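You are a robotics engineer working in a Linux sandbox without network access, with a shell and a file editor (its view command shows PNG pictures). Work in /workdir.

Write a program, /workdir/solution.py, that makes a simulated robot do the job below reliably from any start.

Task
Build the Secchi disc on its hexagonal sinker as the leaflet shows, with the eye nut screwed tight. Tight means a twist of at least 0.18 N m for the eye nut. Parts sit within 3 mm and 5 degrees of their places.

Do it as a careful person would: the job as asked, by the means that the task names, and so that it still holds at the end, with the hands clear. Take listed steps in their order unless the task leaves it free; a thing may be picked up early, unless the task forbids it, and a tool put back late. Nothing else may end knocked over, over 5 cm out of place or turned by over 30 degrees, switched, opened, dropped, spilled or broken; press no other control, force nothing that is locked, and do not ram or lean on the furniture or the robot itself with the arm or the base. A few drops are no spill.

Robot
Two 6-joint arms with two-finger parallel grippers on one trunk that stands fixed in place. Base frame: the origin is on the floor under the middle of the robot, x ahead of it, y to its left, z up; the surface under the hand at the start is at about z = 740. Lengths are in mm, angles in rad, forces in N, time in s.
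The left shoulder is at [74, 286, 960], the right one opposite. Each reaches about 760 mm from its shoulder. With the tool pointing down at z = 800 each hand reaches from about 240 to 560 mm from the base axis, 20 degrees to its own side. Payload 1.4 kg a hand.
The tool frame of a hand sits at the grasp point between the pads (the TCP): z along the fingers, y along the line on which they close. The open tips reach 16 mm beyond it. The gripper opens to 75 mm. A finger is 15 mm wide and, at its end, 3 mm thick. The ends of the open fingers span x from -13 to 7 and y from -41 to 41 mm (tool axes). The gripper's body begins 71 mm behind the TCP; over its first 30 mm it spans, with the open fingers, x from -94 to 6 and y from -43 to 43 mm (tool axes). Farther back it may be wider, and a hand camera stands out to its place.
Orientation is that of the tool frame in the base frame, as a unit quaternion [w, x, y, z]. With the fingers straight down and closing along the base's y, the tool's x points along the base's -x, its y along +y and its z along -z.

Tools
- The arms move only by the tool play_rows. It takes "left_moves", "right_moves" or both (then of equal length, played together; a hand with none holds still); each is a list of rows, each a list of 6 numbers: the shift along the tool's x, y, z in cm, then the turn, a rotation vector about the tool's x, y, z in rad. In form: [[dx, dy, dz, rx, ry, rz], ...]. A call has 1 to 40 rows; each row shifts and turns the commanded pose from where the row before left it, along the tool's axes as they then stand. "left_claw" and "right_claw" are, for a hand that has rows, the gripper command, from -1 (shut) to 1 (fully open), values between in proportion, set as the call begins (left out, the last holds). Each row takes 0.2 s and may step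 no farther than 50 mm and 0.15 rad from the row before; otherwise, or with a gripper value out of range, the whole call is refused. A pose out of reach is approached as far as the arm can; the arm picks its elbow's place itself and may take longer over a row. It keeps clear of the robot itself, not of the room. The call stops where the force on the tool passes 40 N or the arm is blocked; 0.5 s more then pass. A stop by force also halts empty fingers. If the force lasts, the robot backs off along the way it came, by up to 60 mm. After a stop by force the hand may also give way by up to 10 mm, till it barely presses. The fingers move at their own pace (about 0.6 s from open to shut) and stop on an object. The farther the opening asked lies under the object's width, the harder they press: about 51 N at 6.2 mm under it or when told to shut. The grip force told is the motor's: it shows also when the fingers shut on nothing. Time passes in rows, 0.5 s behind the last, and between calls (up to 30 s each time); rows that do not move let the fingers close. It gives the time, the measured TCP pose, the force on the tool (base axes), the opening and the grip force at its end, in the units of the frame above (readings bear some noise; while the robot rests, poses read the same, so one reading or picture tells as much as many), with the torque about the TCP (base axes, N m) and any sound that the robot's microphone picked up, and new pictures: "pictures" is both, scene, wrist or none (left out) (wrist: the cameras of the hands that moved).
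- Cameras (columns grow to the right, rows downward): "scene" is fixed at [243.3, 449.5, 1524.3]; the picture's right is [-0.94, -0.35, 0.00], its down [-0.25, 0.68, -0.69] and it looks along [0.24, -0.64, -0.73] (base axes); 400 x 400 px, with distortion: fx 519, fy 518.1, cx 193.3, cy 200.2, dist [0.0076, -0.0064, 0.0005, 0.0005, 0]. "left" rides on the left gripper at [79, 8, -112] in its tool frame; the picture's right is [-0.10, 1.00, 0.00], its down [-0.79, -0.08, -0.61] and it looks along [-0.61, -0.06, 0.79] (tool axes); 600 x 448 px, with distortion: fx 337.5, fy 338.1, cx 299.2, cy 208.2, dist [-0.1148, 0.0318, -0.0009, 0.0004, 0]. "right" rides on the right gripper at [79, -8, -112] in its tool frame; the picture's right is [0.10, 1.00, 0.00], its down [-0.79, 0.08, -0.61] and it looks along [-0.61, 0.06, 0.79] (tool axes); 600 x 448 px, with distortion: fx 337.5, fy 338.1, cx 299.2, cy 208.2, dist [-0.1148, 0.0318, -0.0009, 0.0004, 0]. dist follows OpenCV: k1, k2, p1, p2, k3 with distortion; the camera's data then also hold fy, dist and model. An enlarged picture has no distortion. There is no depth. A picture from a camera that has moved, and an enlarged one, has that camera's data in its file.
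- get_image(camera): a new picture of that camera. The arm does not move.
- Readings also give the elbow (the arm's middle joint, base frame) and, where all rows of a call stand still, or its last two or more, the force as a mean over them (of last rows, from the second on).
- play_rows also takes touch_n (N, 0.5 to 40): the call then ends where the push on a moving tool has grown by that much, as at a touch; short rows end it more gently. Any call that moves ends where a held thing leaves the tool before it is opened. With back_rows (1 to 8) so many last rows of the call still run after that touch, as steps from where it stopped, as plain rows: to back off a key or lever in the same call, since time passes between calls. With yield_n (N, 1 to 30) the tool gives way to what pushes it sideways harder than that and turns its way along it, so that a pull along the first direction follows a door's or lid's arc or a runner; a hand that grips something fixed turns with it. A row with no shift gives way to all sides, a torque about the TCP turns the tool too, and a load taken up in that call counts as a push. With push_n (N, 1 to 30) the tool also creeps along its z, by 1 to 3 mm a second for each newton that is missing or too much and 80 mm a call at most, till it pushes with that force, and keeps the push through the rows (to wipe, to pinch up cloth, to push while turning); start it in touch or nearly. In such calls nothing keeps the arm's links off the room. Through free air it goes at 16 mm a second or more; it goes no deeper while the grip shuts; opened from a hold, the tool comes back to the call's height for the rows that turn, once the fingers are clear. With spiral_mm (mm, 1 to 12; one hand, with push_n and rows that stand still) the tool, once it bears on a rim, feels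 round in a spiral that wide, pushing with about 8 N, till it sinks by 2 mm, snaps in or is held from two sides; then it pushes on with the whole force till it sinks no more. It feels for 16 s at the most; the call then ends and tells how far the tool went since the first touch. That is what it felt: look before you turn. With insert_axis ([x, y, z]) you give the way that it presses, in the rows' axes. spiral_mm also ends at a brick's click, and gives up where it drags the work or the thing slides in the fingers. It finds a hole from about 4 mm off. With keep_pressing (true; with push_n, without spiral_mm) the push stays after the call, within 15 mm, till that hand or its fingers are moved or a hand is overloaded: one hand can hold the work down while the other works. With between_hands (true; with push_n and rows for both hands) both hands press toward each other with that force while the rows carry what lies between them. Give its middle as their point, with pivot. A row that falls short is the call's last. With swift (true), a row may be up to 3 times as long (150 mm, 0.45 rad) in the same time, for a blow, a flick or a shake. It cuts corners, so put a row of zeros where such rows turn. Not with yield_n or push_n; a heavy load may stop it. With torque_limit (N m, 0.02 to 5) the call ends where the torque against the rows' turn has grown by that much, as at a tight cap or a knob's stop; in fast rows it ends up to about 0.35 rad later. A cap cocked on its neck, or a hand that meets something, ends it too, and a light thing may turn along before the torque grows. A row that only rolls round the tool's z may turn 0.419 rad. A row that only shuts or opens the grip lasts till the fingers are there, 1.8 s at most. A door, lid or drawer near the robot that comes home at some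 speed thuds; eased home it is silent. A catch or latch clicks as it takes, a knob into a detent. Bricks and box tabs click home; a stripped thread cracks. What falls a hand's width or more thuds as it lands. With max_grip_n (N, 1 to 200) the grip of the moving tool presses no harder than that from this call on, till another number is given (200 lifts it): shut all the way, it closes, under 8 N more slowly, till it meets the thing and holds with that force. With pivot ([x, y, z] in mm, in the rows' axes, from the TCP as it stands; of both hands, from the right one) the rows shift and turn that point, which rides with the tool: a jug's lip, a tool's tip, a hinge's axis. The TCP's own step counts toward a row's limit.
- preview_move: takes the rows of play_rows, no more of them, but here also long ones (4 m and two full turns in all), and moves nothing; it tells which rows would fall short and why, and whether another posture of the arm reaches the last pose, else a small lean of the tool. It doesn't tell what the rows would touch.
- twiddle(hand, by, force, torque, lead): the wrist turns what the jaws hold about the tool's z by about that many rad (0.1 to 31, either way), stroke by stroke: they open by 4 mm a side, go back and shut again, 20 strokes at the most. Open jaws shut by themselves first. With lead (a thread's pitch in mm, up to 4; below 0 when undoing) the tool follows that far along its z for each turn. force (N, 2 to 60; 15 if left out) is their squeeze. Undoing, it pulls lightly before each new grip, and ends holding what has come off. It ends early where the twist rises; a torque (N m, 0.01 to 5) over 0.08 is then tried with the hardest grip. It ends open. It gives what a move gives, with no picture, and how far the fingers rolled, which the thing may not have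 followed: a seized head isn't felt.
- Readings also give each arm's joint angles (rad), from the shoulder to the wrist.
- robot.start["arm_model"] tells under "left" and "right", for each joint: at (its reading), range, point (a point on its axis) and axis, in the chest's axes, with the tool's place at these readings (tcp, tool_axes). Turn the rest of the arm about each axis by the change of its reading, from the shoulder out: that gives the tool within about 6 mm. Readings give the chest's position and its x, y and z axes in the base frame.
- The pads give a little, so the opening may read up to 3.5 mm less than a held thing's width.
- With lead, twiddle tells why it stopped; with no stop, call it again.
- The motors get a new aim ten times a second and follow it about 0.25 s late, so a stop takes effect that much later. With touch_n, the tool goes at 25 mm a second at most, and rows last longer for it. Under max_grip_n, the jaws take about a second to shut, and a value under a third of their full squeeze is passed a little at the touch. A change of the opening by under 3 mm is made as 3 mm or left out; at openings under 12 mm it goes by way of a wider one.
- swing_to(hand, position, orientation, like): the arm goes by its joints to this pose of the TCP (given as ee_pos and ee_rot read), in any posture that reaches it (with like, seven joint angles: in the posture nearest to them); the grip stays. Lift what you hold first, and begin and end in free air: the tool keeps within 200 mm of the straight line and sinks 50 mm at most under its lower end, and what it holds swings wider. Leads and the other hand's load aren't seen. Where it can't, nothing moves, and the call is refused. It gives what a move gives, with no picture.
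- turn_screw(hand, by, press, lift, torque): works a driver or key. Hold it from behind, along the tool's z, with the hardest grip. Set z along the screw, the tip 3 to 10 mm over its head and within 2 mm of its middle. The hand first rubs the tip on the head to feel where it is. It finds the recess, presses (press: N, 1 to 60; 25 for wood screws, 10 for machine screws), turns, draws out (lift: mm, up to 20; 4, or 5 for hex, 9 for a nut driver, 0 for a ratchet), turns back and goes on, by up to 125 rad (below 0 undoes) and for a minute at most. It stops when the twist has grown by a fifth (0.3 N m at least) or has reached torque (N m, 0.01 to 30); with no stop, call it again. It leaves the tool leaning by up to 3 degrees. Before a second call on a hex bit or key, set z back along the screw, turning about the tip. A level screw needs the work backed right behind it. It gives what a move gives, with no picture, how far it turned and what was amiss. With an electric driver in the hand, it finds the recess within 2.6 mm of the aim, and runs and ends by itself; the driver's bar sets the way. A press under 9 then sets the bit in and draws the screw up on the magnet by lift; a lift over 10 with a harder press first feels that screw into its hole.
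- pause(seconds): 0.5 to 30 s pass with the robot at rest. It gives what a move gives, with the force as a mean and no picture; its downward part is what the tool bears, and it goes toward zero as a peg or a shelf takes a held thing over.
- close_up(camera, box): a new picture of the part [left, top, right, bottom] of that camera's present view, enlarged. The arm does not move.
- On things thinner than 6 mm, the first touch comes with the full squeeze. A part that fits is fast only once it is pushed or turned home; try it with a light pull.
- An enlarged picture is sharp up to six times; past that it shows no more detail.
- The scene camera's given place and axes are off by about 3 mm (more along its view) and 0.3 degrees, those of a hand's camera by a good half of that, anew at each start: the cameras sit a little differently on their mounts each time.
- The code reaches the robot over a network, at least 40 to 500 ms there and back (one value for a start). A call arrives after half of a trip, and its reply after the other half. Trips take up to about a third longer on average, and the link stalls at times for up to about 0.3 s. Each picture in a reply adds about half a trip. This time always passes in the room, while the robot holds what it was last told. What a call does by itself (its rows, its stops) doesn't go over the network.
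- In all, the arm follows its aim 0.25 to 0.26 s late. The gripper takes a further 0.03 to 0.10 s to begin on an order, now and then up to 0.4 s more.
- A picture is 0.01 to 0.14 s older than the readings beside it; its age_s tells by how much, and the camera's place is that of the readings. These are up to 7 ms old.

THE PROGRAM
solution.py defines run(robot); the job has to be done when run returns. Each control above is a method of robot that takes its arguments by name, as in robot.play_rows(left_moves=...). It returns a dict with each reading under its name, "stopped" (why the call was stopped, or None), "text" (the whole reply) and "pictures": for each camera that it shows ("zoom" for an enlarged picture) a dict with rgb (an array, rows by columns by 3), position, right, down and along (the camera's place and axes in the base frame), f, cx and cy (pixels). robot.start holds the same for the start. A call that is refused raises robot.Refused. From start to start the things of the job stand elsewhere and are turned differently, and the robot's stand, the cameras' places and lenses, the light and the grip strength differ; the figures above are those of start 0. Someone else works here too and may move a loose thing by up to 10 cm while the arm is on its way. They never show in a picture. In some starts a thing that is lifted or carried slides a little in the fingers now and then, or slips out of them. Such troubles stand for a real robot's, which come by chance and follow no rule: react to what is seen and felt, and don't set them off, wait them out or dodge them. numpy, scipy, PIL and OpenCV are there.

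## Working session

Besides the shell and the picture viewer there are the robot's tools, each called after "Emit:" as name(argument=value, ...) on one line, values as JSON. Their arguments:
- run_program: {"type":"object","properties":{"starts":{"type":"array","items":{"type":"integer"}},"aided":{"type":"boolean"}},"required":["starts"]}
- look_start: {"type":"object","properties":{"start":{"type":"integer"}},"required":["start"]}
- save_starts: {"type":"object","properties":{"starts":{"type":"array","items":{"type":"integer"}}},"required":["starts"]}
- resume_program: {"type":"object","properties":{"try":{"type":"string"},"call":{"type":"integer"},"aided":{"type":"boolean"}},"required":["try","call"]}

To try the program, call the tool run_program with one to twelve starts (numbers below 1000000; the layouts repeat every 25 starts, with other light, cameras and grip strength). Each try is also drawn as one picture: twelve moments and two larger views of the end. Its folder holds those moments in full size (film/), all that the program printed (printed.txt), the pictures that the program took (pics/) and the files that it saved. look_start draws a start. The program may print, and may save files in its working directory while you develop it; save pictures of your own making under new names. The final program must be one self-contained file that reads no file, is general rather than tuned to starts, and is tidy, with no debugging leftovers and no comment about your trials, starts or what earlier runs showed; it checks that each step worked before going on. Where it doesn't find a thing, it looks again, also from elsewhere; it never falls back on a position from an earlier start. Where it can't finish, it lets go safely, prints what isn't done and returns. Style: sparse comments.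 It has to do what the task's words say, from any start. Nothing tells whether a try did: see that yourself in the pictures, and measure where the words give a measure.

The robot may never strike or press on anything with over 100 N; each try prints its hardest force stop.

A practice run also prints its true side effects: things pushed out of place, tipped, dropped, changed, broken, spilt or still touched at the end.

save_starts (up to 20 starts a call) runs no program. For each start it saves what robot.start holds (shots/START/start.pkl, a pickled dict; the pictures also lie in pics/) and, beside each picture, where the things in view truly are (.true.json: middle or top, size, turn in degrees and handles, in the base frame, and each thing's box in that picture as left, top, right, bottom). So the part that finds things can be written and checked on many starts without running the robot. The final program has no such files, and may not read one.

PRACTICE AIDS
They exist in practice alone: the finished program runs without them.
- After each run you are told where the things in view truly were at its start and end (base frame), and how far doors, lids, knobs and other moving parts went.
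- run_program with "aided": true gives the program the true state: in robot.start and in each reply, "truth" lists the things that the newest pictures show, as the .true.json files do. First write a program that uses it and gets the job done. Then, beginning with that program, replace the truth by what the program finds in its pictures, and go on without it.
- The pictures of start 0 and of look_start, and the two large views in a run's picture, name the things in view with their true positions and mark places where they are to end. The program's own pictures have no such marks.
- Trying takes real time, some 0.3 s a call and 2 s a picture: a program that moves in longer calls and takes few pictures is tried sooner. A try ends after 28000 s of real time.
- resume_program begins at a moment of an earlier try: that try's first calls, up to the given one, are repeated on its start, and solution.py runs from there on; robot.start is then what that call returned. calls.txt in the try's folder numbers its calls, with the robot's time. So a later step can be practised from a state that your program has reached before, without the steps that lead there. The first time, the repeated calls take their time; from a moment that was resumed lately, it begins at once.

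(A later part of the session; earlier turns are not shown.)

View /workdir/m.png

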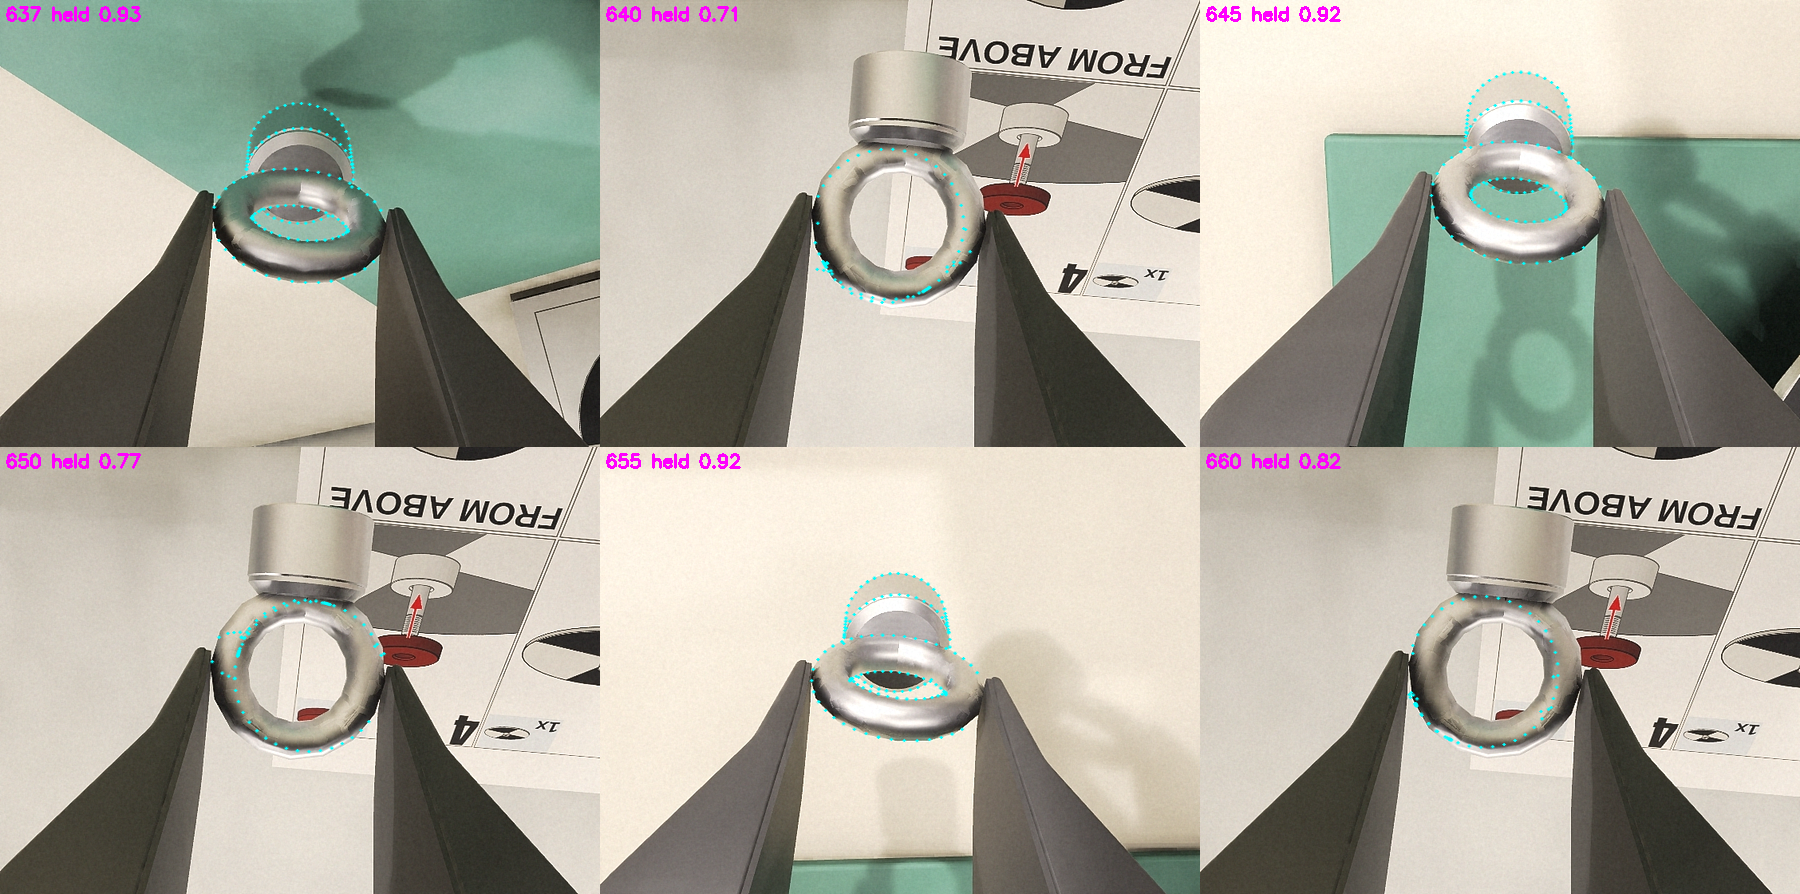

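```bash
cd /workdir && ls dev runs | head -80 && wc -l dev/*.py && cat mk.sh
```

```text
dev:
arm.py
bench.py
cam.py
dbg.py
fit.py
job.py
kin.py
parts.py
plan.py
shapes.py

runs:
002_start1
004_start7
005_start7
006_start7
007_start32
007_start57
007_start7
008_start1
008_start7
009_start24
010_start24
011_start24
011_start49
012_start24
013_start24
014_start24
015_start100
015_start101
015_start102
015_start103
015_start104
015_start105
015_start106
015_start107
015_start108
015_start109
015_start110
015_start111
016_start112
016_start113
016_start114
016_start115
016_start116
016_start117
016_start118
016_start119
016_start120
016_start121
016_start122
016_start123
017_start124
018_start124
018_start125
  201 dev/arm.py
  186 dev/bench.py
   69 dev/cam.py
   68 dev/dbg.py
  157 dev/fit.py
  419 dev/job.py
   98 dev/kin.py
  137 dev/parts.py
  197 dev/plan.py
   96 dev/shapes.py
 1628 total
#!/bin/bash
# mk.sh -> dev build ;  mk.sh resume RUNDIR CALL -> dev build with a checkpoint ; mk.sh final -> stripped build
cd /workdir
M="kin cam fit shapes parts arm bench plan job"
if [ "$1" = final ]; then for m in $M; do cat dev/$m.py; done | grep -v '# dbg$' | sed 's/^     job.find_board/    job.find_board/' > solution.py
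else for m in $M dbg; do cat dev/$m.py; done > solution.py; fi
if [ "$1" = resume ]; then python3 -c "
import pickle,base64;print('RESUME =',base64.b64encode(pickle.load(open('runs/$2/ck.pkl','rb'))[$3]))" >> solution.py; fi
python3 -c "import ast;ast.parse(open('solution.py').read())"
```

```bash
cd /workdir && cat dev/job.py
```

```text
class Trouble(Exception):
    pass


class Job:
    def __init__(self, robot):
        self.bench = Bench()
        self.plan = Planner(self.bench)
        self.arms = [Arm(robot, 'right'), Arm(robot, 'left')]
        self.arm, self.tight, self.done = None, False, False

    # Moving

    def park(self):
        if self.arm is not None:
            self.travel(self.arm, *true_pose(self.arm.side, self.arm.home, 0, self.arm.error))
            self.arm = None

    def travel(self, arm, p, R, gap=None):
        if arm is not self.arm:
            self.park()
        self.arm = arm
        if gap is not None and abs(gap - arm.gap) > 3:
            arm.grip(gap)
        free, stops = self.plan.route(arm, p, R)
        log('travel', arm.name, p, round(free, 1), len(stops))  # dbg
        if free < -2:
            raise Trouble('no clear way for the %s hand' % arm.name)
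        for q in stops:
            if arm.swing([q], rest=1):
                raise Trouble('the %s hand was stopped on its way' % arm.name)

    def rise(self, height):
        """Goes straight up; what is on the stud is taken right off it."""
        arm, part = self.arm, self.bench.held
        if part is not None and np.linalg.norm(part.sole()[:2]) < 10:
            height = max(height, STUD_H + 14 - part.sole()[2])
        return arm.nudge(arm.p + height * UP, arm.R, step=6, rest=1)

    def let_go(self):
        part = self.bench.held
        part.put(part.R, part.t)
        self.arm.grip(min(75, self.arm.gap + 12))

    # Looking

    def scan(self):
        """Corrects the arm by a picture, notes which parts have gone from their places and looks for missing ones."""
        arm, bench = self.arm, self.bench
        pic = arm.look()
        bench.calibrate(arm, pic)
        view = bench.view(arm, pic)
        for part in bench.loose():
            if part.t is not None and bench.gone(bench.cover(bench.view(arm, pic), part, part.t), part):
                log('gone', part.name, truly(self, part))  # dbg
                part.lose()
        for part in bench.loose():
            for uv in bench.spots(view, part) if part.t is None else ():
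                X = bench.surface(view, uv, 8)
                fit = bench.identify(self.zoom(part, X + 8 * UP, 22), part, X)
                log('spot', part.name, X, fit and (round(fit.support, 2), fit.t, fit.R[:, 2]))  # dbg
                if fit is not None and fit.support > SURE:
                    part.put(fit.R, fit.t)
                    break

    def zoom(self, part, X, margin=10):
        view = self.arm.adopt(self.arm.zoom(X, part.size + margin))
        if self.bench.held not in (None, part):
            view.hide(self.bench.held.outline(), 4)
        return self.bench.cover(view, part, X)

    def visit(self, X, swerve=0.0, distance=330.0, arms=None):
        """Looks at X with the hand that gets there best."""
        for arm in arms or sorted(self.arms, key=lambda arm: abs(arm.bearing(X)) - 0.3 * (arm is self.arm)):
            pose = self.plan.vantage(arm, np.array(X, float), swerve * arm.side, distance)
            if pose is not None:
                self.travel(arm, *pose, gap=75)
                return self.scan()

    def find_board(self, pictures):
        for arm in sorted(self.arms, key=lambda arm: abs(arm.read[0][1])):
            arm.find_mount(pictures[arm.name])
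            arm.swing([arm.home], gap=75)
        for arm in self.arms[::-1]:
            self.park()
            for x, y, yaw in ((340, 190, 0.2), (300, 60, 0.0), (340, 330, -0.1), (260, 200, 0.4)):
                arm.swing([inverse(arm.side, np.array([x, arm.side * y, 980.0]), tool_rot(-arm.side * yaw))[0]], rest=1)
                pic = arm.look()
                if self.bench.guess_board(arm, pic) and self.bench.calibrate(arm, pic):
                    break
            else:
                arm.swing([arm.home])
                raise Trouble('the board was not found')
            self.arm = arm
            self.scan()
            self.visit([0, 100 * (arm.side > 0), 0], 0.3, 270, [arm])

    def find(self, *parts):
        """Looks from one place after another until these parts are found."""
        places = [(0, -200), (-20, -40), (-130, -120), (0, 110), (-20, -340), (-150, 100), (-170, -300), (-40, 330)]
        for swerve, (x, y) in product((0.0, 0.5, -0.5), places):
            missing = [part for part in parts if part.t is None]
            if not missing:
                return
            self.visit([x, y, 0], swerve)
            if np.hypot(x, y) < 60 and missing[0].t is None:
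                self.find_on_stud(missing[0])
        raise Trouble('not found: ' + ', '.join(part.name for part in missing))

    def find_on_stud(self, part):
        view = self.zoom(part, (self.bench.top() + STUD_H + part.height) / 2 * UP, 35)
        heights = np.arange(self.bench.top(), STUD_H + 1, 5.0)
        poses = [(R, (z + part.foot) * UP) for R, _ in part.rests(np.array([-50.0, 0, 0])) if R[2, 2] > 0.999 for z in heights]
        fits = [Fit([view], part.edges, R, t, [0.06, 0.06, 0.1, 1, 1, 3], (4, 3, 2, 1.2, 0.7)) for _, R, t, _ in search(view, part.edges, poses, 3)[:4]]
        for fit in sorted(fits, key=lambda fit: -fit.support)[:1]:
            log('on stud', part.name, round(fit.support, 2), fit.t)  # dbg
            if fit.support > GOOD:
                part.put(fit.R, fit.t)

    def measure(self, part):
        """Refits a lying part in an enlarged picture; if it isn't there, it counts as lost."""
        view = self.zoom(part, part.t)
        fit = Fit([view], part.edges, part.R, part.t, [0.06, 0.06, 0.1, 2.5, 2.5, 1.2], (4, 3, 2, 1.2, 0.7, 0.5))
        if fit.support < GOOD:
            other = self.bench.identify(view, part, self.bench.surface(view, view.project(part.t), 6))
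            fit = other if other is not None and other.support > fit.support + 0.08 else fit
        log('measure', part.name, round(fit.support, 2), fit.count, fit.t, fit.R[:, 2], round(np.degrees(yaw_of(fit.R)), 1), truly(self, part, fit))  # dbg
        keep('measure', view, part, fit)  # dbg
        if fit.support < SURE:
            part.lose()
            return False
        part.put(fit.R, fit.t)
        return True

    def measure_held(self):
        """Refits the held part in an enlarged picture."""
        arm, part = self.arm, self.bench.held
        if arm.gap < 5:
            part.lose()
            raise Trouble('the %s slipped out' % part.name)
        view, T = self.zoom(part, part.t), np.kron(np.eye(2), arm.R)
        give = 0.1 if part is self.bench.nut else 0.02
        cov = T @ np.diag(np.square([give, 0.08, give, 1.5, 0.6, 1.5])) @ T.T
        fit = Fit([view], part.edges, part.R, part.t, cov, (3, 2, 1.2, 0.7, 0.5))
        if fit.support < GOOD:
            swings = np.arange(-3.1, 3.1, 0.15) if part is self.bench.nut else np.arange(-0.75, 0.8, 0.125)
            for _, R, t, uv in search(view, part.edges, [(rot(a * arm.R[:, 1]) @ part.R, part.t) for a in swings], 9)[:4]:
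                t = view.t + view.rays(uv) * ((t - view.t) @ view.R[:, 2])
                other = Fit([view], part.edges, R, t, 3 * cov, (3, 2, 1.2, 0.7, 0.5))
                fit = other if other.support > fit.support + 0.04 else fit
        log('held', part.name, round(fit.support, 2), (fit.t - arm.p) @ arm.R, fit.R[:, 2] @ arm.R, arm.gap, fit.t, truly(self, part, fit))  # dbg
        keep('held', view, part, fit, arm)  # dbg
        if fit.support < 0.45:
            raise Trouble('the %s is not in the fingers as it should be' % part.name)
        part.put(fit.R, fit.t, arm)

    # Handling

    def approach(self, part, onward, plain):
        """Hovers over a part that has been measured from there; gives the grasp, if there is one."""
        measured = False
        for _ in range(6):
            self.find(part)
            g = self.plan.grasp(self.arms, part, onward, plain)
            if g is None:
                return None
            log('grasp', part.name, g.arm.name, round(g.merit, 1), g.p, round(heading(g.R) - g.arm.bearing(g.p), 2), round(lean_of(g.R[2]), 2), g.gap)  # dbg
            if measured and np.linalg.norm(g.p + HOVER * UP - g.arm.p) < 15 and np.linalg.norm(rotvec(g.R @ g.arm.R.T)) < 0.2:
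                return g
            self.travel(g.arm, g.p + HOVER * UP, g.R, g.gap)
            self.scan()
            measured = part.t is not None and self.measure(part)
        raise Trouble('the %s keeps moving' % part.name)

    def pick(self, part, onward, plain=False):
        """Takes a part with a grasp that suits `onward`; tells whether there is one."""
        g = self.approach(part, onward, plain)
        if g is None:
            return False
        arm, planned = g.arm, part.t
        for height in (14, 0):
            p = g.p + (part.t - planned) * [1, 1, 0] + height * UP
            stopped = arm.go(p, g.R, step=8, gap=g.gap) if height else arm.lower(p, g.R)
            arm.settle(p, g.R, 0.9, 2.0 if height else 1.0, point=FINGER_CORNER)
            if height:
                self.bench.calibrate(arm, arm.look())
            if stopped or not self.measure(part) or np.linalg.norm(part.t - planned) > 6:
                raise Trouble('the %s is not where it was' % part.name)
        p = g.p + (part.t - planned) * [1, 1, 0.5]
        arm.settle(p, g.R, 1.2, 1.0, point=FINGER_CORNER)
        arm.grip(0, 1 if plain else part.force)
        log('gap', arm.gap, arm.reply[arm.name + '_gripper_force'], arm.p - p, arm.force)  # dbg
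        if not -5 < arm.gap - g.width < 3:
            arm.grip(g.gap)
            raise Trouble('the fingers missed the %s' % part.name)
        part.put(part.R, part.t, arm)
        part.steady = False
        self.rise(HOVER)
        self.measure_held()
        return True

    def set_aside(self):
        arm, part = self.arm, self.bench.held
        pose = self.plan.spot(arm, part)
        if pose is None:
            raise Trouble('no free place for the %s' % part.name)
        self.travel(arm, pose[0] + 30 * UP, pose[1])
        self.scan()
        arm.lower(*pose)
        arm.settle(*pose, 3, 1.0, 5)
        self.let_go()
        self.rise(HOVER)
        self.scan()
        if part.t is not None:
            self.measure(part)

    def move_aside(self, part):
        if not self.pick(part, lambda *_: 0.0):
            raise Trouble('no way to take the %s' % part.name)
        self.set_aside()

    def hang_nut(self):
        """Rocks the lightly pinched nut, whose boss sinks by its weight, until it can be held upright."""
        arm, nut = self.arm, self.bench.nut
        for _ in range(6):
            upright, lean = lean_of(nut.pose[0][:, 2]), lean_of(arm.R[2])
            log('hang', np.degrees([upright, lean]))  # dbg
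            if 0.42 < upright < 0.92:
                arm.grip(0, nut.force)
                return self.measure_held()
            lag = max(abs(wrap(upright - lean)), 0.8)
            pose = self.plan.in_air(arm, nut, np.clip(0.66 - lag if upright > 0.66 else 0.66 + lag, -0.5, 1.7))
            if pose is None:
                break
            self.travel(arm, *pose)
            self.measure_held()
        raise Trouble('the eye nut does not swing upright')

    def pose_for(self, X, R):
        """The tool's pose, near the axes R, that holds the part upright with the mouth of its hole at X."""
        part = self.bench.held
        Rh, th = part.pose
        R = tipped(R, Rh[:, 2])
        if part is self.bench.disc:
            R = rz(-wrap(2 * yaw_of(R @ Rh)) / 2) @ R
        return X - R @ (th - part.foot * Rh[:, 2]), R

    def press_down(self, xy, z, R, step):
        """Lowers the held part's mouth to z, step by step over xy; stops where it sinks no more."""
        arm, part = self.arm, self.bench.held
        idle = 0.0
        while part.sole()[2] > z + 0.7 and idle < 14:
            before = part.sole()[2]
            down = np.clip(before - z, 1.5, step)
            stopped = arm.nudge(*self.pose_for(np.r_[xy, before - down], R), gain=(0.6, 0.6, 1), step=4)
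            idle = max(0.0, idle + down - (before - part.sole()[2]))
            log('down', part.sole(), arm.aim[0] - arm.read[0], arm.force, round(idle, 1), arm.gap)  # dbg
            if stopped or arm.gap < 5:
                break

    def thread(self):
        """Puts the held part over the stud and lowers it as far as it goes."""
        arm, part, bench = self.arm, self.bench.held, self.bench
        _, R = self.plan.at_stud(arm, part, arm.R, part.pose, arm.gap + 12)
        if R is None:
            raise Trouble('the %s cannot be brought to the stud as it is held' % part.name)
        self.travel(arm, *self.pose_for((STUD_H + 18) * UP, R))
        bench.calibrate(arm, arm.look())
        self.measure_held()
        for offset in ((0, 0), (-1.8, 0), (1.8, 0), (0, 1.7), (0, -1.7), (-3.5, 0), (3.5, 0), (2, 2.5), (-2, -2.5), (2, -2.5), (-2, 2.5)):
            xy = rz(heading(R))[:2, :2] @ offset
            for _ in range(3):
                arm.settle(*self.pose_for(np.r_[xy, STUD_H + 4], R), 0.6, 1.5, point=(part.sole() - arm.p) @ arm.R)
                bench.calibrate(arm, arm.look())
                self.measure_held()
                if np.linalg.norm(part.sole()[:2] - xy) < 0.8 and part.R[2, 2] > np.cos(0.03):
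                    break
            self.press_down(xy, STUD_H - 4.5, R, 2.5)
            self.measure_held()
            log('try', offset, part.sole())  # dbg
            if part.sole()[2] < STUD_H - 3:
                break
            arm.go(*self.pose_for(np.r_[xy, STUD_H + 6], R), step=4)
        else:
            raise Trouble('the %s does not find the stud' % part.name)
        if part is not bench.nut:
            self.press_down(xy, bench.top() + 1, R, 7)
            self.measure_held()
        self.let_go()
        self.rise(max(HOVER, STUD_H + 30 - arm.p[2]))

    def inspect(self, part):
        """Measures a part that should sit on the stud; tells whether it does."""
        self.visit(part.t, 0.0, 320 if part is self.bench.disc else 240, [self.arm])
        return part.t is not None and self.measure(part) and self.bench.seated(part)

    def mount(self, part):
        bench = self.bench

        def onward(arm, R, hold, gap):
            if part is bench.nut:
                return 0.3 * (self.plan.ease(arm, *wrench_pose((STUD_H + 40) * UP, arm.bearing(np.zeros(3)), 0.66)) - 50)
            return self.plan.at_stud(arm, part, R, hold, gap)[0]
        if part.hand is None:
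            self.find(part)
        if not bench.seated(part):
            if part.hand is None and not self.pick(part, onward, plain=part is bench.nut):
                self.move_aside(part)
                raise Trouble('the %s could not be taken as it lay' % part.name)
            if part is bench.nut:
                self.hang_nut()
            self.thread()
            if not self.inspect(part):
                raise Trouble('the %s does not sit on the stud' % part.name)
        part.put(tipped(part.R, UP), (part.t[2] if part is bench.nut else bench.top() + part.foot) * UP)
        part.steady = True
        bench.stack.append(part)

    # Screwing

    def twist(self):
        return self.arm.reply[self.arm.name + '_ft_torque'][2]

    def tighten(self, eye, yaw, last, lean):
        """Turns on in small steps with the hardest grip; gives the heading at which it is tight or runs free."""
        arm = self.arm
        arm.grip(0)
        for _ in range(22):
            if yaw < last - 0.1:
                break
            yaw -= 0.025
            arm.turn_about(eye, -0.025)
            log('tighten', round(yaw, 2), self.twist(), arm.gap, arm.force)  # dbg
            if self.twist() > TIGHT:
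                self.tight = True
                arm.go(arm.p)
                break
        return yaw

    def screw(self):
        bench, nut = self.bench, self.bench.nut
        sweeps = {arm: self.plan.sweep(arm, nut.t) for arm in self.arms}
        arm = max(self.arms, key=lambda arm: sweeps[arm][0] + 0.25 * (arm is self.arm))
        _, lean, first, last = sweeps[arm]
        log('sweep', arm.name, sweeps[arm])  # dbg
        yaw, eye = (first + last) / 2, np.array([0, 0, nut.t[2]])
        self.travel(arm, *wrench_pose(eye + HOVER * UP, yaw, lean), gap=54)
        bench.calibrate(arm, arm.look())
        arm.go(*wrench_pose(eye, yaw, lean), step=10)
        for stroke in range(30):
            arm.send([arm.reading_for(*wrench_pose(eye, a, lean)) for a in np.linspace(yaw, first, 20)[1:]], turn=0.13)
            yaw = first
            if stroke % 4 == 0:
                bench.calibrate(arm, arm.look(), 0.05)
            arm.settle(*wrench_pose(eye, yaw, lean), 1.0, 1.5, point=FINGER_CORNER)
            arm.grip(0, 12)
            log('stroke', stroke, arm.gap, self.twist(), truly(self, nut))  # dbg
            while yaw > last + 0.01 and not self.tight:
                if arm.gap > 10 or self.twist() > 0.25:
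                    yaw = self.tighten(eye, yaw, last, lean)
                    if self.tight:
                        break
                    arm.grip(0, 12)
                    if yaw < last:
                        break
                step = min(0.4, yaw - last)
                arm.send([arm.reading_for(*wrench_pose(eye, a, lean)) for a in np.linspace(yaw, yaw - step, 6)[1:]])
                yaw -= step
                log('turn', round(yaw, 2), self.twist(), arm.gap, arm.force, arm.p - wrench_pose(eye, yaw, lean)[0])  # dbg
            arm.grip(54)
            eye[2] = max(eye[2] - 0.55, bench.top() + nut.foot)
            if self.tight:
                break
        self.rise(HOVER)
        self.done = self.tight

    # The whole job

    def step(self):
        bench = self.bench
        if len(bench.stack) < 2 and bench.held is None:
            self.find(*bench.loose())
        cushions = sorted((c for c in bench.cushions if c not in bench.stack), key=lambda c: 0 if c.t is None else np.linalg.norm(c.t[:2]))
        if len(bench.stack) == 5:
            return self.screw()
        part = bench.disc if len(bench.stack) == 1 else cushions[0] if cushions else bench.nut if bench.collar in bench.stack else bench.collar
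        if part is bench.disc and part.hand is None:
            for other in bench.loose():
                if other is not part and np.linalg.norm(other.t[:2]) < COVERED:
                    return self.move_aside(other)
        self.mount(part)

    def recover(self):
        """Gets the hand out of the way, empty."""
        if self.arm is not None:
            self.rise(30)
            if self.bench.held is not None and self.arm.gap < 5:
                self.bench.held.lose()
            if self.bench.held is not None:
                self.set_aside()


def run(robot):
    job = Job(robot)
    if not resume(job):  # dbg
     job.find_board(robot.start['pictures'])
    troubles = 0
    while not job.done and troubles < 4:
        try:
            checkpoint(job)  # dbg
            job.step()
        except Trouble as trouble:
            troubles += 1
            log('TROUBLE', trouble)  # dbg
            job.recover()
    job.park()
    log('END', job.done)  # dbg
```

```bash
cd /workdir && cat dev/arm.py dev/plan.py
```

```text
# What the motors don't tell: joint offsets, tilt and height of the arm's foot, give under weight, play in the first joint,
# link lengths, the hand's seat on the wrist, four errors that pass as the arm moves, and the board's place and turn.
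ERROR_SIZE = np.r_[0.002, 0.025, 0.025, 0.04, 0.05, 0.03, 0.012, 0.012, 6, 0.002, 0.004, 0.012, 0.012, 0.0007,
                   1.5, 1.5, 0.004, 0.004, 0.004, 1.5, 1.5, 1.5, 0.0015, 0.6, 0.6, 0.5, 30, 30, 0.06]
BOARD = slice(26, 29)
PLAY = 0.0017
VIEW_NOISE = np.array([0.002, 0.002, 0.002, 0.2, 0.2, 0.2])
STILL = [0.0] * 6


def true_pose(side, q, play, error):
    """The tool's pose in the board's axes."""
    p, R, points, axes = forward(side, q)
    centres = ((points[1] + points[2]) / 2, (points[2] + points[3]) / 2, points[4], p - 30 * R[:, 0] - 95 * R[:, 2])
    moments = np.array([1.2, 1.0, 0.85, 0.65])[:, None] * centres
    q = q + error[:6]
    q[0] += error[22] - play * (PLAY + error[13])
    for j in range(1, 5):
        arm = moments[j - 1:].sum(0) - (3.7, 2.5, 1.5, 0.65)[j - 1] * points[j]
        q[j] += error[8 + j] * 0.00981 * (axes[j, 1] * arm[0] - axes[j, 0] * arm[1])
    p, R, points, _ = forward(side, q)
    p = p + error[14] * (points[2] - points[1]) / UPPER + error[15] * (points[3] - points[2]) / FORE + R @ error[19:22]
    tilt, (x, y, turn) = rot([error[6], error[7], 0]), error[BOARD]
    p = points[0] + tilt @ (p - points[0]) + error[23:26] - [x, y, BOARD_TOP - error[8]]
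    return rz(-turn) @ p, rz(-turn) @ tilt @ R @ rot(error[16:19])


class Arm:
    """One arm. Its poses are true ones: what the motors read, corrected by what its camera has seen."""

    def __init__(self, robot, name):
        self.robot, self.name, self.side = robot, name, 1 if name == 'left' else -1
        self.error, self.cov = np.zeros(len(ERROR_SIZE)), np.diag(ERROR_SIZE ** 2)
        self.q, self.play, self.mount = None, 0.0, np.zeros(3)
        self.note(robot.start)
        self.aim, self.home = self.read, inverse(self.side, np.array([250, 430 * self.side, 980.0]), DOWN)[0]

    def note(self, reply):
        w, x, y, z = reply[self.name + '_ee_rot']
        self.read = np.array(reply[self.name + '_ee_pos'], float), Rot.from_quat([x, y, z, w]).as_matrix()
        q = inverse(self.side, *self.read)[0]
        joints = np.delete(reply[self.name + '_joint angles'], 2)
        if np.abs(q - joints).max() > 0.02:
            q = joints
        if self.q is not None:
            keep = np.ones(len(ERROR_SIZE))
            keep[22], keep[23:26] = np.exp(-abs(q[0] - self.q[0]) / 0.01), np.exp(-np.linalg.norm(q - self.q) / 0.8)
            self.error = self.error * keep
            self.cov = self.cov * np.outer(keep, keep) + np.diag((1 - keep ** 2) * ERROR_SIZE ** 2)
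            self.play = self.play_at(q)
        self.q, self.reply = q, reply
        self.gap = float(reply[self.name + '_finger_gap'])
        self.force = np.array(reply[self.name + '_force'], float)
        self.p, self.R = true_pose(self.side, self.q, self.play, self.error)

    def play_at(self, q):
        return float(np.clip(self.play + (q[0] - self.q[0]) / PLAY, -1, 1))

    def to_base(self, p, R):
        x, y, turn = self.error[BOARD]
        return rz(turn) @ p + [x, y, BOARD_TOP], rz(turn) @ R

    def reading_for(self, p, R, rounds=4):
        """The pose that the motors read when the hand truly stands at (p, R)."""
        rp, rR = p, R = self.to_base(p, R)
        for _ in range(rounds):
            q = inverse(self.side, rp, rR)[0]
            fp, fR = forward(self.side, q)[:2]
            tp, tR = self.to_base(*true_pose(self.side, q, self.play_at(q), self.error))
            rp, rR = p + fp - tp, R @ tR.T @ fR
        return rp, rR

    def send(self, aims, step=25.0, turn=0.1, gap=None, rest=0, **options):
        """Plays straight lines through these motor poses; returns why it was stopped, if it was."""
        rows, (p0, R0) = [], self.aim
        for p, R in aims:
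            v = rotvec(R0.T @ R)
            n = int(max(1, np.ceil(np.linalg.norm(p - p0) / step), np.ceil(np.linalg.norm(v) / turn)))
            rows += [np.r_[(p - p0) @ R0 @ rot(v * i / n) / (10 * n), v / n].tolist() for i in range(n)]
            p0, R0 = p, R
        rows += [STILL] * rest
        if gap is not None:
            options[self.name + '_claw'] = float(np.clip(gap / 37.5 - 1, -1, 1))
        for i in range(0, len(rows), 40):
            self.note(self.robot.play_rows(**{self.name + '_moves': rows[i:i + 40]}, **options))
            if self.reply['stopped']:
                self.aim = self.read
                return self.reply['stopped']
        astray = np.linalg.norm(p0 - self.read[0]) > 30 or np.linalg.norm(rotvec(R0.T @ self.read[1])) > 0.15
        self.aim = self.read if astray else (p0, R0)
        return None

    def go(self, p, R=None, **options):
        return self.send([self.reading_for(p, self.R if R is None else R)], **options)

    def swing(self, stops, **options):
        """Goes through these joint angles, each joint at an even pace."""
        aims, q0 = [], inverse(self.side, *self.aim)[0]
        for q in stops:
            n = int(np.ceil(np.abs(q - q0).max() / 0.06)) + 1
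            aims += [forward(self.side, q0 + (q - q0) * (i + 1) / n)[:2] for i in range(n)]
            q0 = q
        return self.send(aims, step=45, turn=0.14, **options)

    def joints_for(self, p, R):
        return inverse(self.side, *self.reading_for(p, R))[0]

    def nudge(self, p, R, gain=1.0, **options):
        """Moves by what the hand lacks of (p, R), so that sag and friction are made up for."""
        rp, rR = self.reading_for(p, R)
        shift, turn = gain * (rp - self.read[0]), np.min(gain) * rotvec(rR @ self.read[1].T)
        return self.send([(self.aim[0] + shift, rot(turn) @ self.aim[1])], **options)

    def settle(self, p, R, across=0.7, height=1.5, tries=12, point=(0, 0, 0)):
        """Nudges until a point of the tool is this close to its place."""
        for _ in range(tries):
            miss = p + R @ point - self.p - self.R @ point
            if np.hypot(miss[0], miss[1]) < across and abs(miss[2]) < height:
                return True
            if self.nudge(p, R, 0.75, step=8):
                return False
        return False

    def lower(self, p, R):
        """Comes down on a pose in shrinking steps."""
        for _ in range(10):
            above = self.p[2] - p[2]
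            if above < 2.5:
                break
            if self.nudge(p + max(0.4 * above, above - 12) * UP, R, (0.7, 0.7, 1), step=5):
                return True
        return False

    def turn_about(self, X, angle):
        """Turns the commanded pose about the upright through X."""
        p, R = self.reading_for(X + rz(angle) @ (self.p - X), rz(angle) @ self.R)
        return self.send([(self.aim[0] + p - self.read[0], R @ self.read[1].T @ self.aim[1])], rest=2)

    def bearing(self, X):
        """The heading from the arm's foot to X."""
        x, y, _ = self.to_base(np.asarray(X, float), DOWN)[0] - [60, 300 * self.side, 0]
        return np.arctan2(y, x) - self.error[BOARD][2]

    def grip(self, gap, force=200):
        return self.send([], gap=gap, rest=2, max_grip_n=force)

    def adopt(self, pic):
        """Gives a picture of this hand's camera the hand's true pose, and masks the hand in it."""
        view = View(pic)
        p, R = self.read
        view.R, view.t = self.R @ R.T @ view.R, self.p + self.R @ ((view.t - p) @ R + self.mount)
        for hull in hand_hulls(self.gap):
            view.hide(hull @ self.R.T + self.p, 2)
        return view

    def look(self):
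        return self.robot.get_image(camera=self.name)['pictures'][self.name]

    def zoom(self, X, radius):
        """An enlarged picture of the ball round X."""
        X, size = (X - self.p) @ self.R, np.array([self.lens.w, self.lens.h])
        half = np.clip(radius * self.lens.scale(X) / self.lens.h, 1 / 12, 1 / 2) * size
        centre = np.clip(self.lens.project(X), half, size - half)
        box = [int(round(k)) for k in np.r_[centre - half, centre + half]]
        return self.robot.close_up(camera=self.name, box=box)['pictures']['zoom']

    def find_mount(self, pic):
        """Measures where the camera sits by the fingers that it sees."""
        self.mount = np.zeros(3)
        view = self.adopt(pic)
        view.R, view.t = self.R.T @ view.R, (view.t - self.p) @ self.R
        view.hidden[:] = 0
        fit = Fit([view], lambda eye: finger_edges(self.gap), np.eye(3), np.zeros(3), [1e-5] * 3 + [1.5] * 3, (4, 3, 2, 1, 1))
        if fit.support > 0.45:
            self.mount = -fit.t
        view.t = view.t + self.mount
        self.lens = view
        log('mount', self.name, self.mount, round(fit.support, 2))  # dbg

    def doubt(self, slid=0.0):
        """How the board seems to turn and shift for each error, the covariance of that, and the errors' own."""
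        A = np.zeros((6, len(ERROR_SIZE)))
        for i, h in enumerate(0.02 * ERROR_SIZE):
            p, R = true_pose(self.side, self.q, self.play, self.error + h * np.eye(len(ERROR_SIZE))[i])
            back = self.R @ R.T
            A[:, i] = np.r_[rotvec(back), self.p - back @ p] / h
        cov = self.cov.copy()
        cov[BOARD, BOARD] += np.diag(np.square(slid * ERROR_SIZE[BOARD]))
        S = A @ cov @ A.T
        return A, S + np.diag(VIEW_NOISE ** 2 + 0.002 * np.diag(S)), cov

    def learn(self, fit, A, S, cov):
        K = cov @ A.T @ np.linalg.inv(S)
        self.cov = cov - K @ (S - fit.cov) @ K.T
        self.correct(self.error + K @ fit.x)

    def correct(self, error):
        self.error = error
        self.p, self.R = true_pose(self.side, self.q, self.play, error)


HOVER = 45.0
LEANS = (0.0, 0.2, 0.35, 0.5, 0.63, 0.75)
Grasp = namedtuple('Grasp', 'merit arm p R width gap')


def tipped(R, axis, tilt=0.0):
    """The tool's axes R, turned as little as it takes to give `axis` of the tool this tilt from upright."""
    a = R @ axis
    return rot(unit(np.cross(a, UP) + [1e-9, 0, 0]) * (np.arccos(np.clip(a[2], -1, 1)) - tilt)) @ R


def heading(R):
    return np.arctan2(-R[0, 1], R[1, 1])


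def lean_of(up):
    """The lean at which this direction of the tool points up."""
    return np.arctan2(-up[0], -up[2])


class Planner:
    """Chooses poses and paths that the arms reach and that keep clear of what is on the bench."""

    def __init__(self, bench):
        self.bench = bench

    def ease(self, arm, p, R):
        """How much reach the arm has to spare at a pose, in about mm; below 0 it is out of reach."""
        base_p, base_R = arm.to_base(p, R)
        q, spare = inverse(arm.side, base_p, base_R)
        camera = base_p + base_R @ CAMERA_AT
        if spare < -25 or abs(q[5]) > 2.15 or (camera[2] < 1000 and camera[0] < 205):
            return -25.0
        q, spare = inverse(arm.side, *arm.reading_for(p, R, 2))
        return min(spare - 10, 250 * (np.minimum(q - Q_LOW, Q_HIGH - q).min() - 0.06), 50.0)

    def clearance(self, p, R, gap, part=None):
        """The hand's distance from all things, but for the fingers' from the floor and from `part`, which comes second."""
        balls = hand_balls(round(gap))
        P, r = balls[:, :3] @ R.T + p, balls[:, 3]
        near = floor_depth(P) - r
        if part is not None and part.hand is None:
            near = np.minimum(near, part.distance(P) - r)
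        return min((self.bench.room(P, part) - r).min(), near[r > 0].min()), near[r == 0].min()

    def freedom(self, arm, p, R):
        """The distance of a hand and its load from all things."""
        free, part = min(self.clearance(p, R, arm.gap)), self.bench.held
        if part is not None:
            Rh, th = part.pose
            P = (part.skin @ Rh.T + th) @ R.T + p
            if part is self.bench.nut:
                P = np.r_[P, [p + R @ th - part.size * UP]]
            free = min(free, self.bench.room(P).min(), floor_depth(P).min())
        return free

    def route(self, arm, p, R):
        """The joint angles at the corners of the lowest clear way to a pose."""
        def joints(p, R):
            return np.clip(arm.joints_for(p, R), Q_LOW + 0.03, Q_HIGH - 0.03)
        goal, routes = joints(p, R), []
        enough = min(14, self.freedom(arm, arm.p, arm.R) - 1, self.freedom(arm, p, R) - 1)
        low = min(arm.p[2], p[2])
        for level in low + np.array([0, 25, 50, 80, 115, 150, 200]):
            stops = [joints(np.r_[arm.p[:2], level], arm.R)] if level > arm.p[2] + 5 else []
            stops += [joints(np.r_[p[:2], level], R), goal] if level > p[2] + 5 else [goal]
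            free = np.inf
            for a, b in zip([arm.q] + stops, stops):
                for k in np.linspace(0, 1, int(np.abs(b - a).max() / 0.035) + 2)[1:]:
                    free = min(free, self.freedom(arm, *true_pose(arm.side, a + k * (b - a), 0, arm.error)))
            routes.append((free, stops))
            if free >= enough:
                break
        return max(routes, key=lambda route: route[0])

    def vantage(self, arm, X, swerve=0.0, distance=330.0):
        """A pose from which the hand's camera sees X past the finger tips."""
        for far in (distance, 0.8 * distance):
            for lean in (-0.1, 0.05, 0.2, 0.35, 0.5, 0.7):
                R = tool_rot(arm.bearing(X) + swerve, lean)
                p = X - R @ (CAMERA_AT + far * unit([-0.42, 0, 0.9]))
                if self.ease(arm, p, R) > 12 and self.freedom(arm, p, R) > 25:
                    return p, R
        return None

    def grasp(self, arms, part, onward, plain=False):
        """The best grasp of a part; `onward` rates what can be done with it afterwards."""
        options = []
        for G, middle, bite, width in part.grasps(plain):
            for lean in LEANS:
                R = G @ tool_rot(0, lean)
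                p = middle + G @ [-6 * (1 - lean / 0.785), 0, -bite] - R @ FINGER_CORNER
                eases = {arm: min(self.ease(arm, p + h * UP, R) for h in (0, HOVER)) for arm in arms}
                if max(eases.values()) < 0:
                    continue
                for gap in (width + 14, width + 8):
                    lift = max(0.0, 0.8 - self.clearance(p, R, gap, part)[1])
                    p_up = p + lift * UP
                    clear = min(self.clearance(p_up + h * UP, R, g, part)[0] for h, g in ((0, gap), (0, width), (10, gap), (25, gap)))
                    for arm, ease in eases.items():
                        if lift < 3 and clear > 1 and ease >= 0:
                            merit = (2 * min(clear, 8) + 0.3 * ease - 8 * abs(lean - 0.5) - 3 * lift + 0.8 * (gap - width)
                                     - 3 * abs(wrap(heading(R) - arm.bearing(p))) - min(2.0, 8 * np.linalg.norm(rotvec(R @ arm.R.T))))
                            options.append(Grasp(merit, arm, p_up, R, width, gap))
                    if clear > 8:
                        break
        best = None
        for g in sorted(options, key=lambda g: -g.merit)[:60]:
            if best is not None and g.merit <= best.merit:
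                break
            merit = g.merit + onward(g.arm, g.R, (g.R.T @ part.R, (part.t - g.p) @ g.R), g.gap)
            if merit > (-np.inf if best is None else best.merit):
                best = g._replace(merit=merit)
        return best

    def at_stud(self, arm, part, R, hold, gap):
        """The best tool axes for threading a part that is held like this, with their merit (0 at best)."""
        Rh, th = hold
        sole, level = th - part.foot * Rh[:, 2], tipped(R, Rh[:, 2])
        if part is self.bench.disc:
            spin = -yaw_of(level @ Rh)
            turns = [(spin + a, 0.0) for a in (0, np.pi)]
        else:
            turns = [(arm.bearing(np.zeros(3)) - heading(level) + a, 3 * abs(a)) for a in (0, -0.3, 0.3, -0.6, 0.6, -0.9, 0.9)]
        best = -np.inf, None
        for turn, cost in turns:
            if -cost > best[0]:
                R = rz(turn) @ level
                places = [z * UP - R @ sole for z in (STUD_H + 16, self.bench.top())]
                ease = min(self.ease(arm, p, R) for p in places)
                clear = self.clearance(places[1] + 10 * UP, R, gap, part)[0] if ease >= 0 else 0
                merit = 0.3 * (ease - 50) + min(clear - 8, 0) - cost
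                if ease >= 0 and clear > 3 and merit > best[0]:
                    best = merit, R
        return best

    def spot(self, arm, part):
        """A pose that lays the held part on a free place where the disc won't cover it."""
        Rh, th = part.pose
        grid = np.mgrid[-190:61:25, -330:321:25, 0:1].reshape(3, -1).T.astype(float)
        grid[off_board(grid) > 0, 2] = TABLE
        space = np.minimum(self.bench.room(grid + 10 * UP) - part.size, np.abs(off_board(grid)) + (50 if part is self.bench.disc else 15 - part.size))
        keep = (space > 20) & (np.linalg.norm(grid[:, :2], axis=1) > COVERED + 25)
        costs = 0.03 * np.linalg.norm(grid - part.t, axis=1) - 0.2 * np.minimum(space, 50)
        best = -np.inf, None
        for tilt in part.rest_tilts:
            level = tipped(arm.R, Rh[:, 2], tilt)
            for cost, X in sorted(zip(costs[keep], grid[keep]), key=lambda item: item[0]):
                if 15 - cost < best[0]:
                    break
                ahead = heading(level) if tilt == 0 else np.arctan2(*(level @ Rh)[1::-1, 2])
                for turn in (0, np.pi):
                    R = rz(arm.bearing(X) - ahead + turn) @ level
                    lowest = min(((part.skin @ Rh.T + th) @ R[2]).min(), (hand_balls(round(arm.gap))[:20, :3] @ R[2]).min())
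                    p = np.r_[X[:2] - (R @ th)[:2], X[2] + 1.0 - lowest]
                    ease = min(self.ease(arm, p + h * UP, R) for h in (0, HOVER))
                    if ease >= 0 and 0.3 * ease - cost > best[0] and self.clearance(p, R, arm.gap + 14)[0] > 6:
                        best = 0.3 * ease - cost, (p, R)
            if best[1] is not None:
                break
        return best[1]

    def in_air(self, arm, part, lean):
        """A free pose of this lean, near and low."""
        grid = np.mgrid[-240:41:35, -330:331:55, 70:191:30].reshape(3, -1).T.astype(float)
        for X in sorted(grid, key=lambda X: np.linalg.norm(X - part.t) + 2 * X[2]):
            R = tool_rot(arm.bearing(X), lean)
            p = X - R @ part.pose[1]
            if self.ease(arm, p, R) > 5 and self.freedom(arm, p, R) > 25:
                return p, R
        return None

    def sweep(self, arm, eye):
        """The merit, lean and first and last heading of the longest stroke round the stud."""
        best = 0.0, 0.5, 0.0, 0.0
        for lean in (0.45, 0.55, 0.65, 0.75, 0.85):
            ends = []
            for way in (1, -1):
                yaw = arm.bearing(eye)
                for _ in range(13):
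                    p, R = wrench_pose(eye, yaw + 0.09 * way, lean)
                    if self.ease(arm, p, R) < 8 or self.clearance(p, R, 54, self.bench.nut)[0] < 8:
                        break
                    yaw += 0.09 * way
                ends.append(yaw)
            merit = ends[0] - ends[1] - 0.8 * abs(lean - 0.5)
            if merit > best[0]:
                best = merit, lean, *ends
        return best


def wrench_pose(eye, yaw, lean):
    """The pose whose pads lie on the faces of the nut's eye, above its boss."""
    R = tool_rot(yaw, lean)
    return eye + rz(yaw) @ [-4 * (1 - lean / 0.785), 0, -11.5] - R @ FINGER_CORNER, R
```

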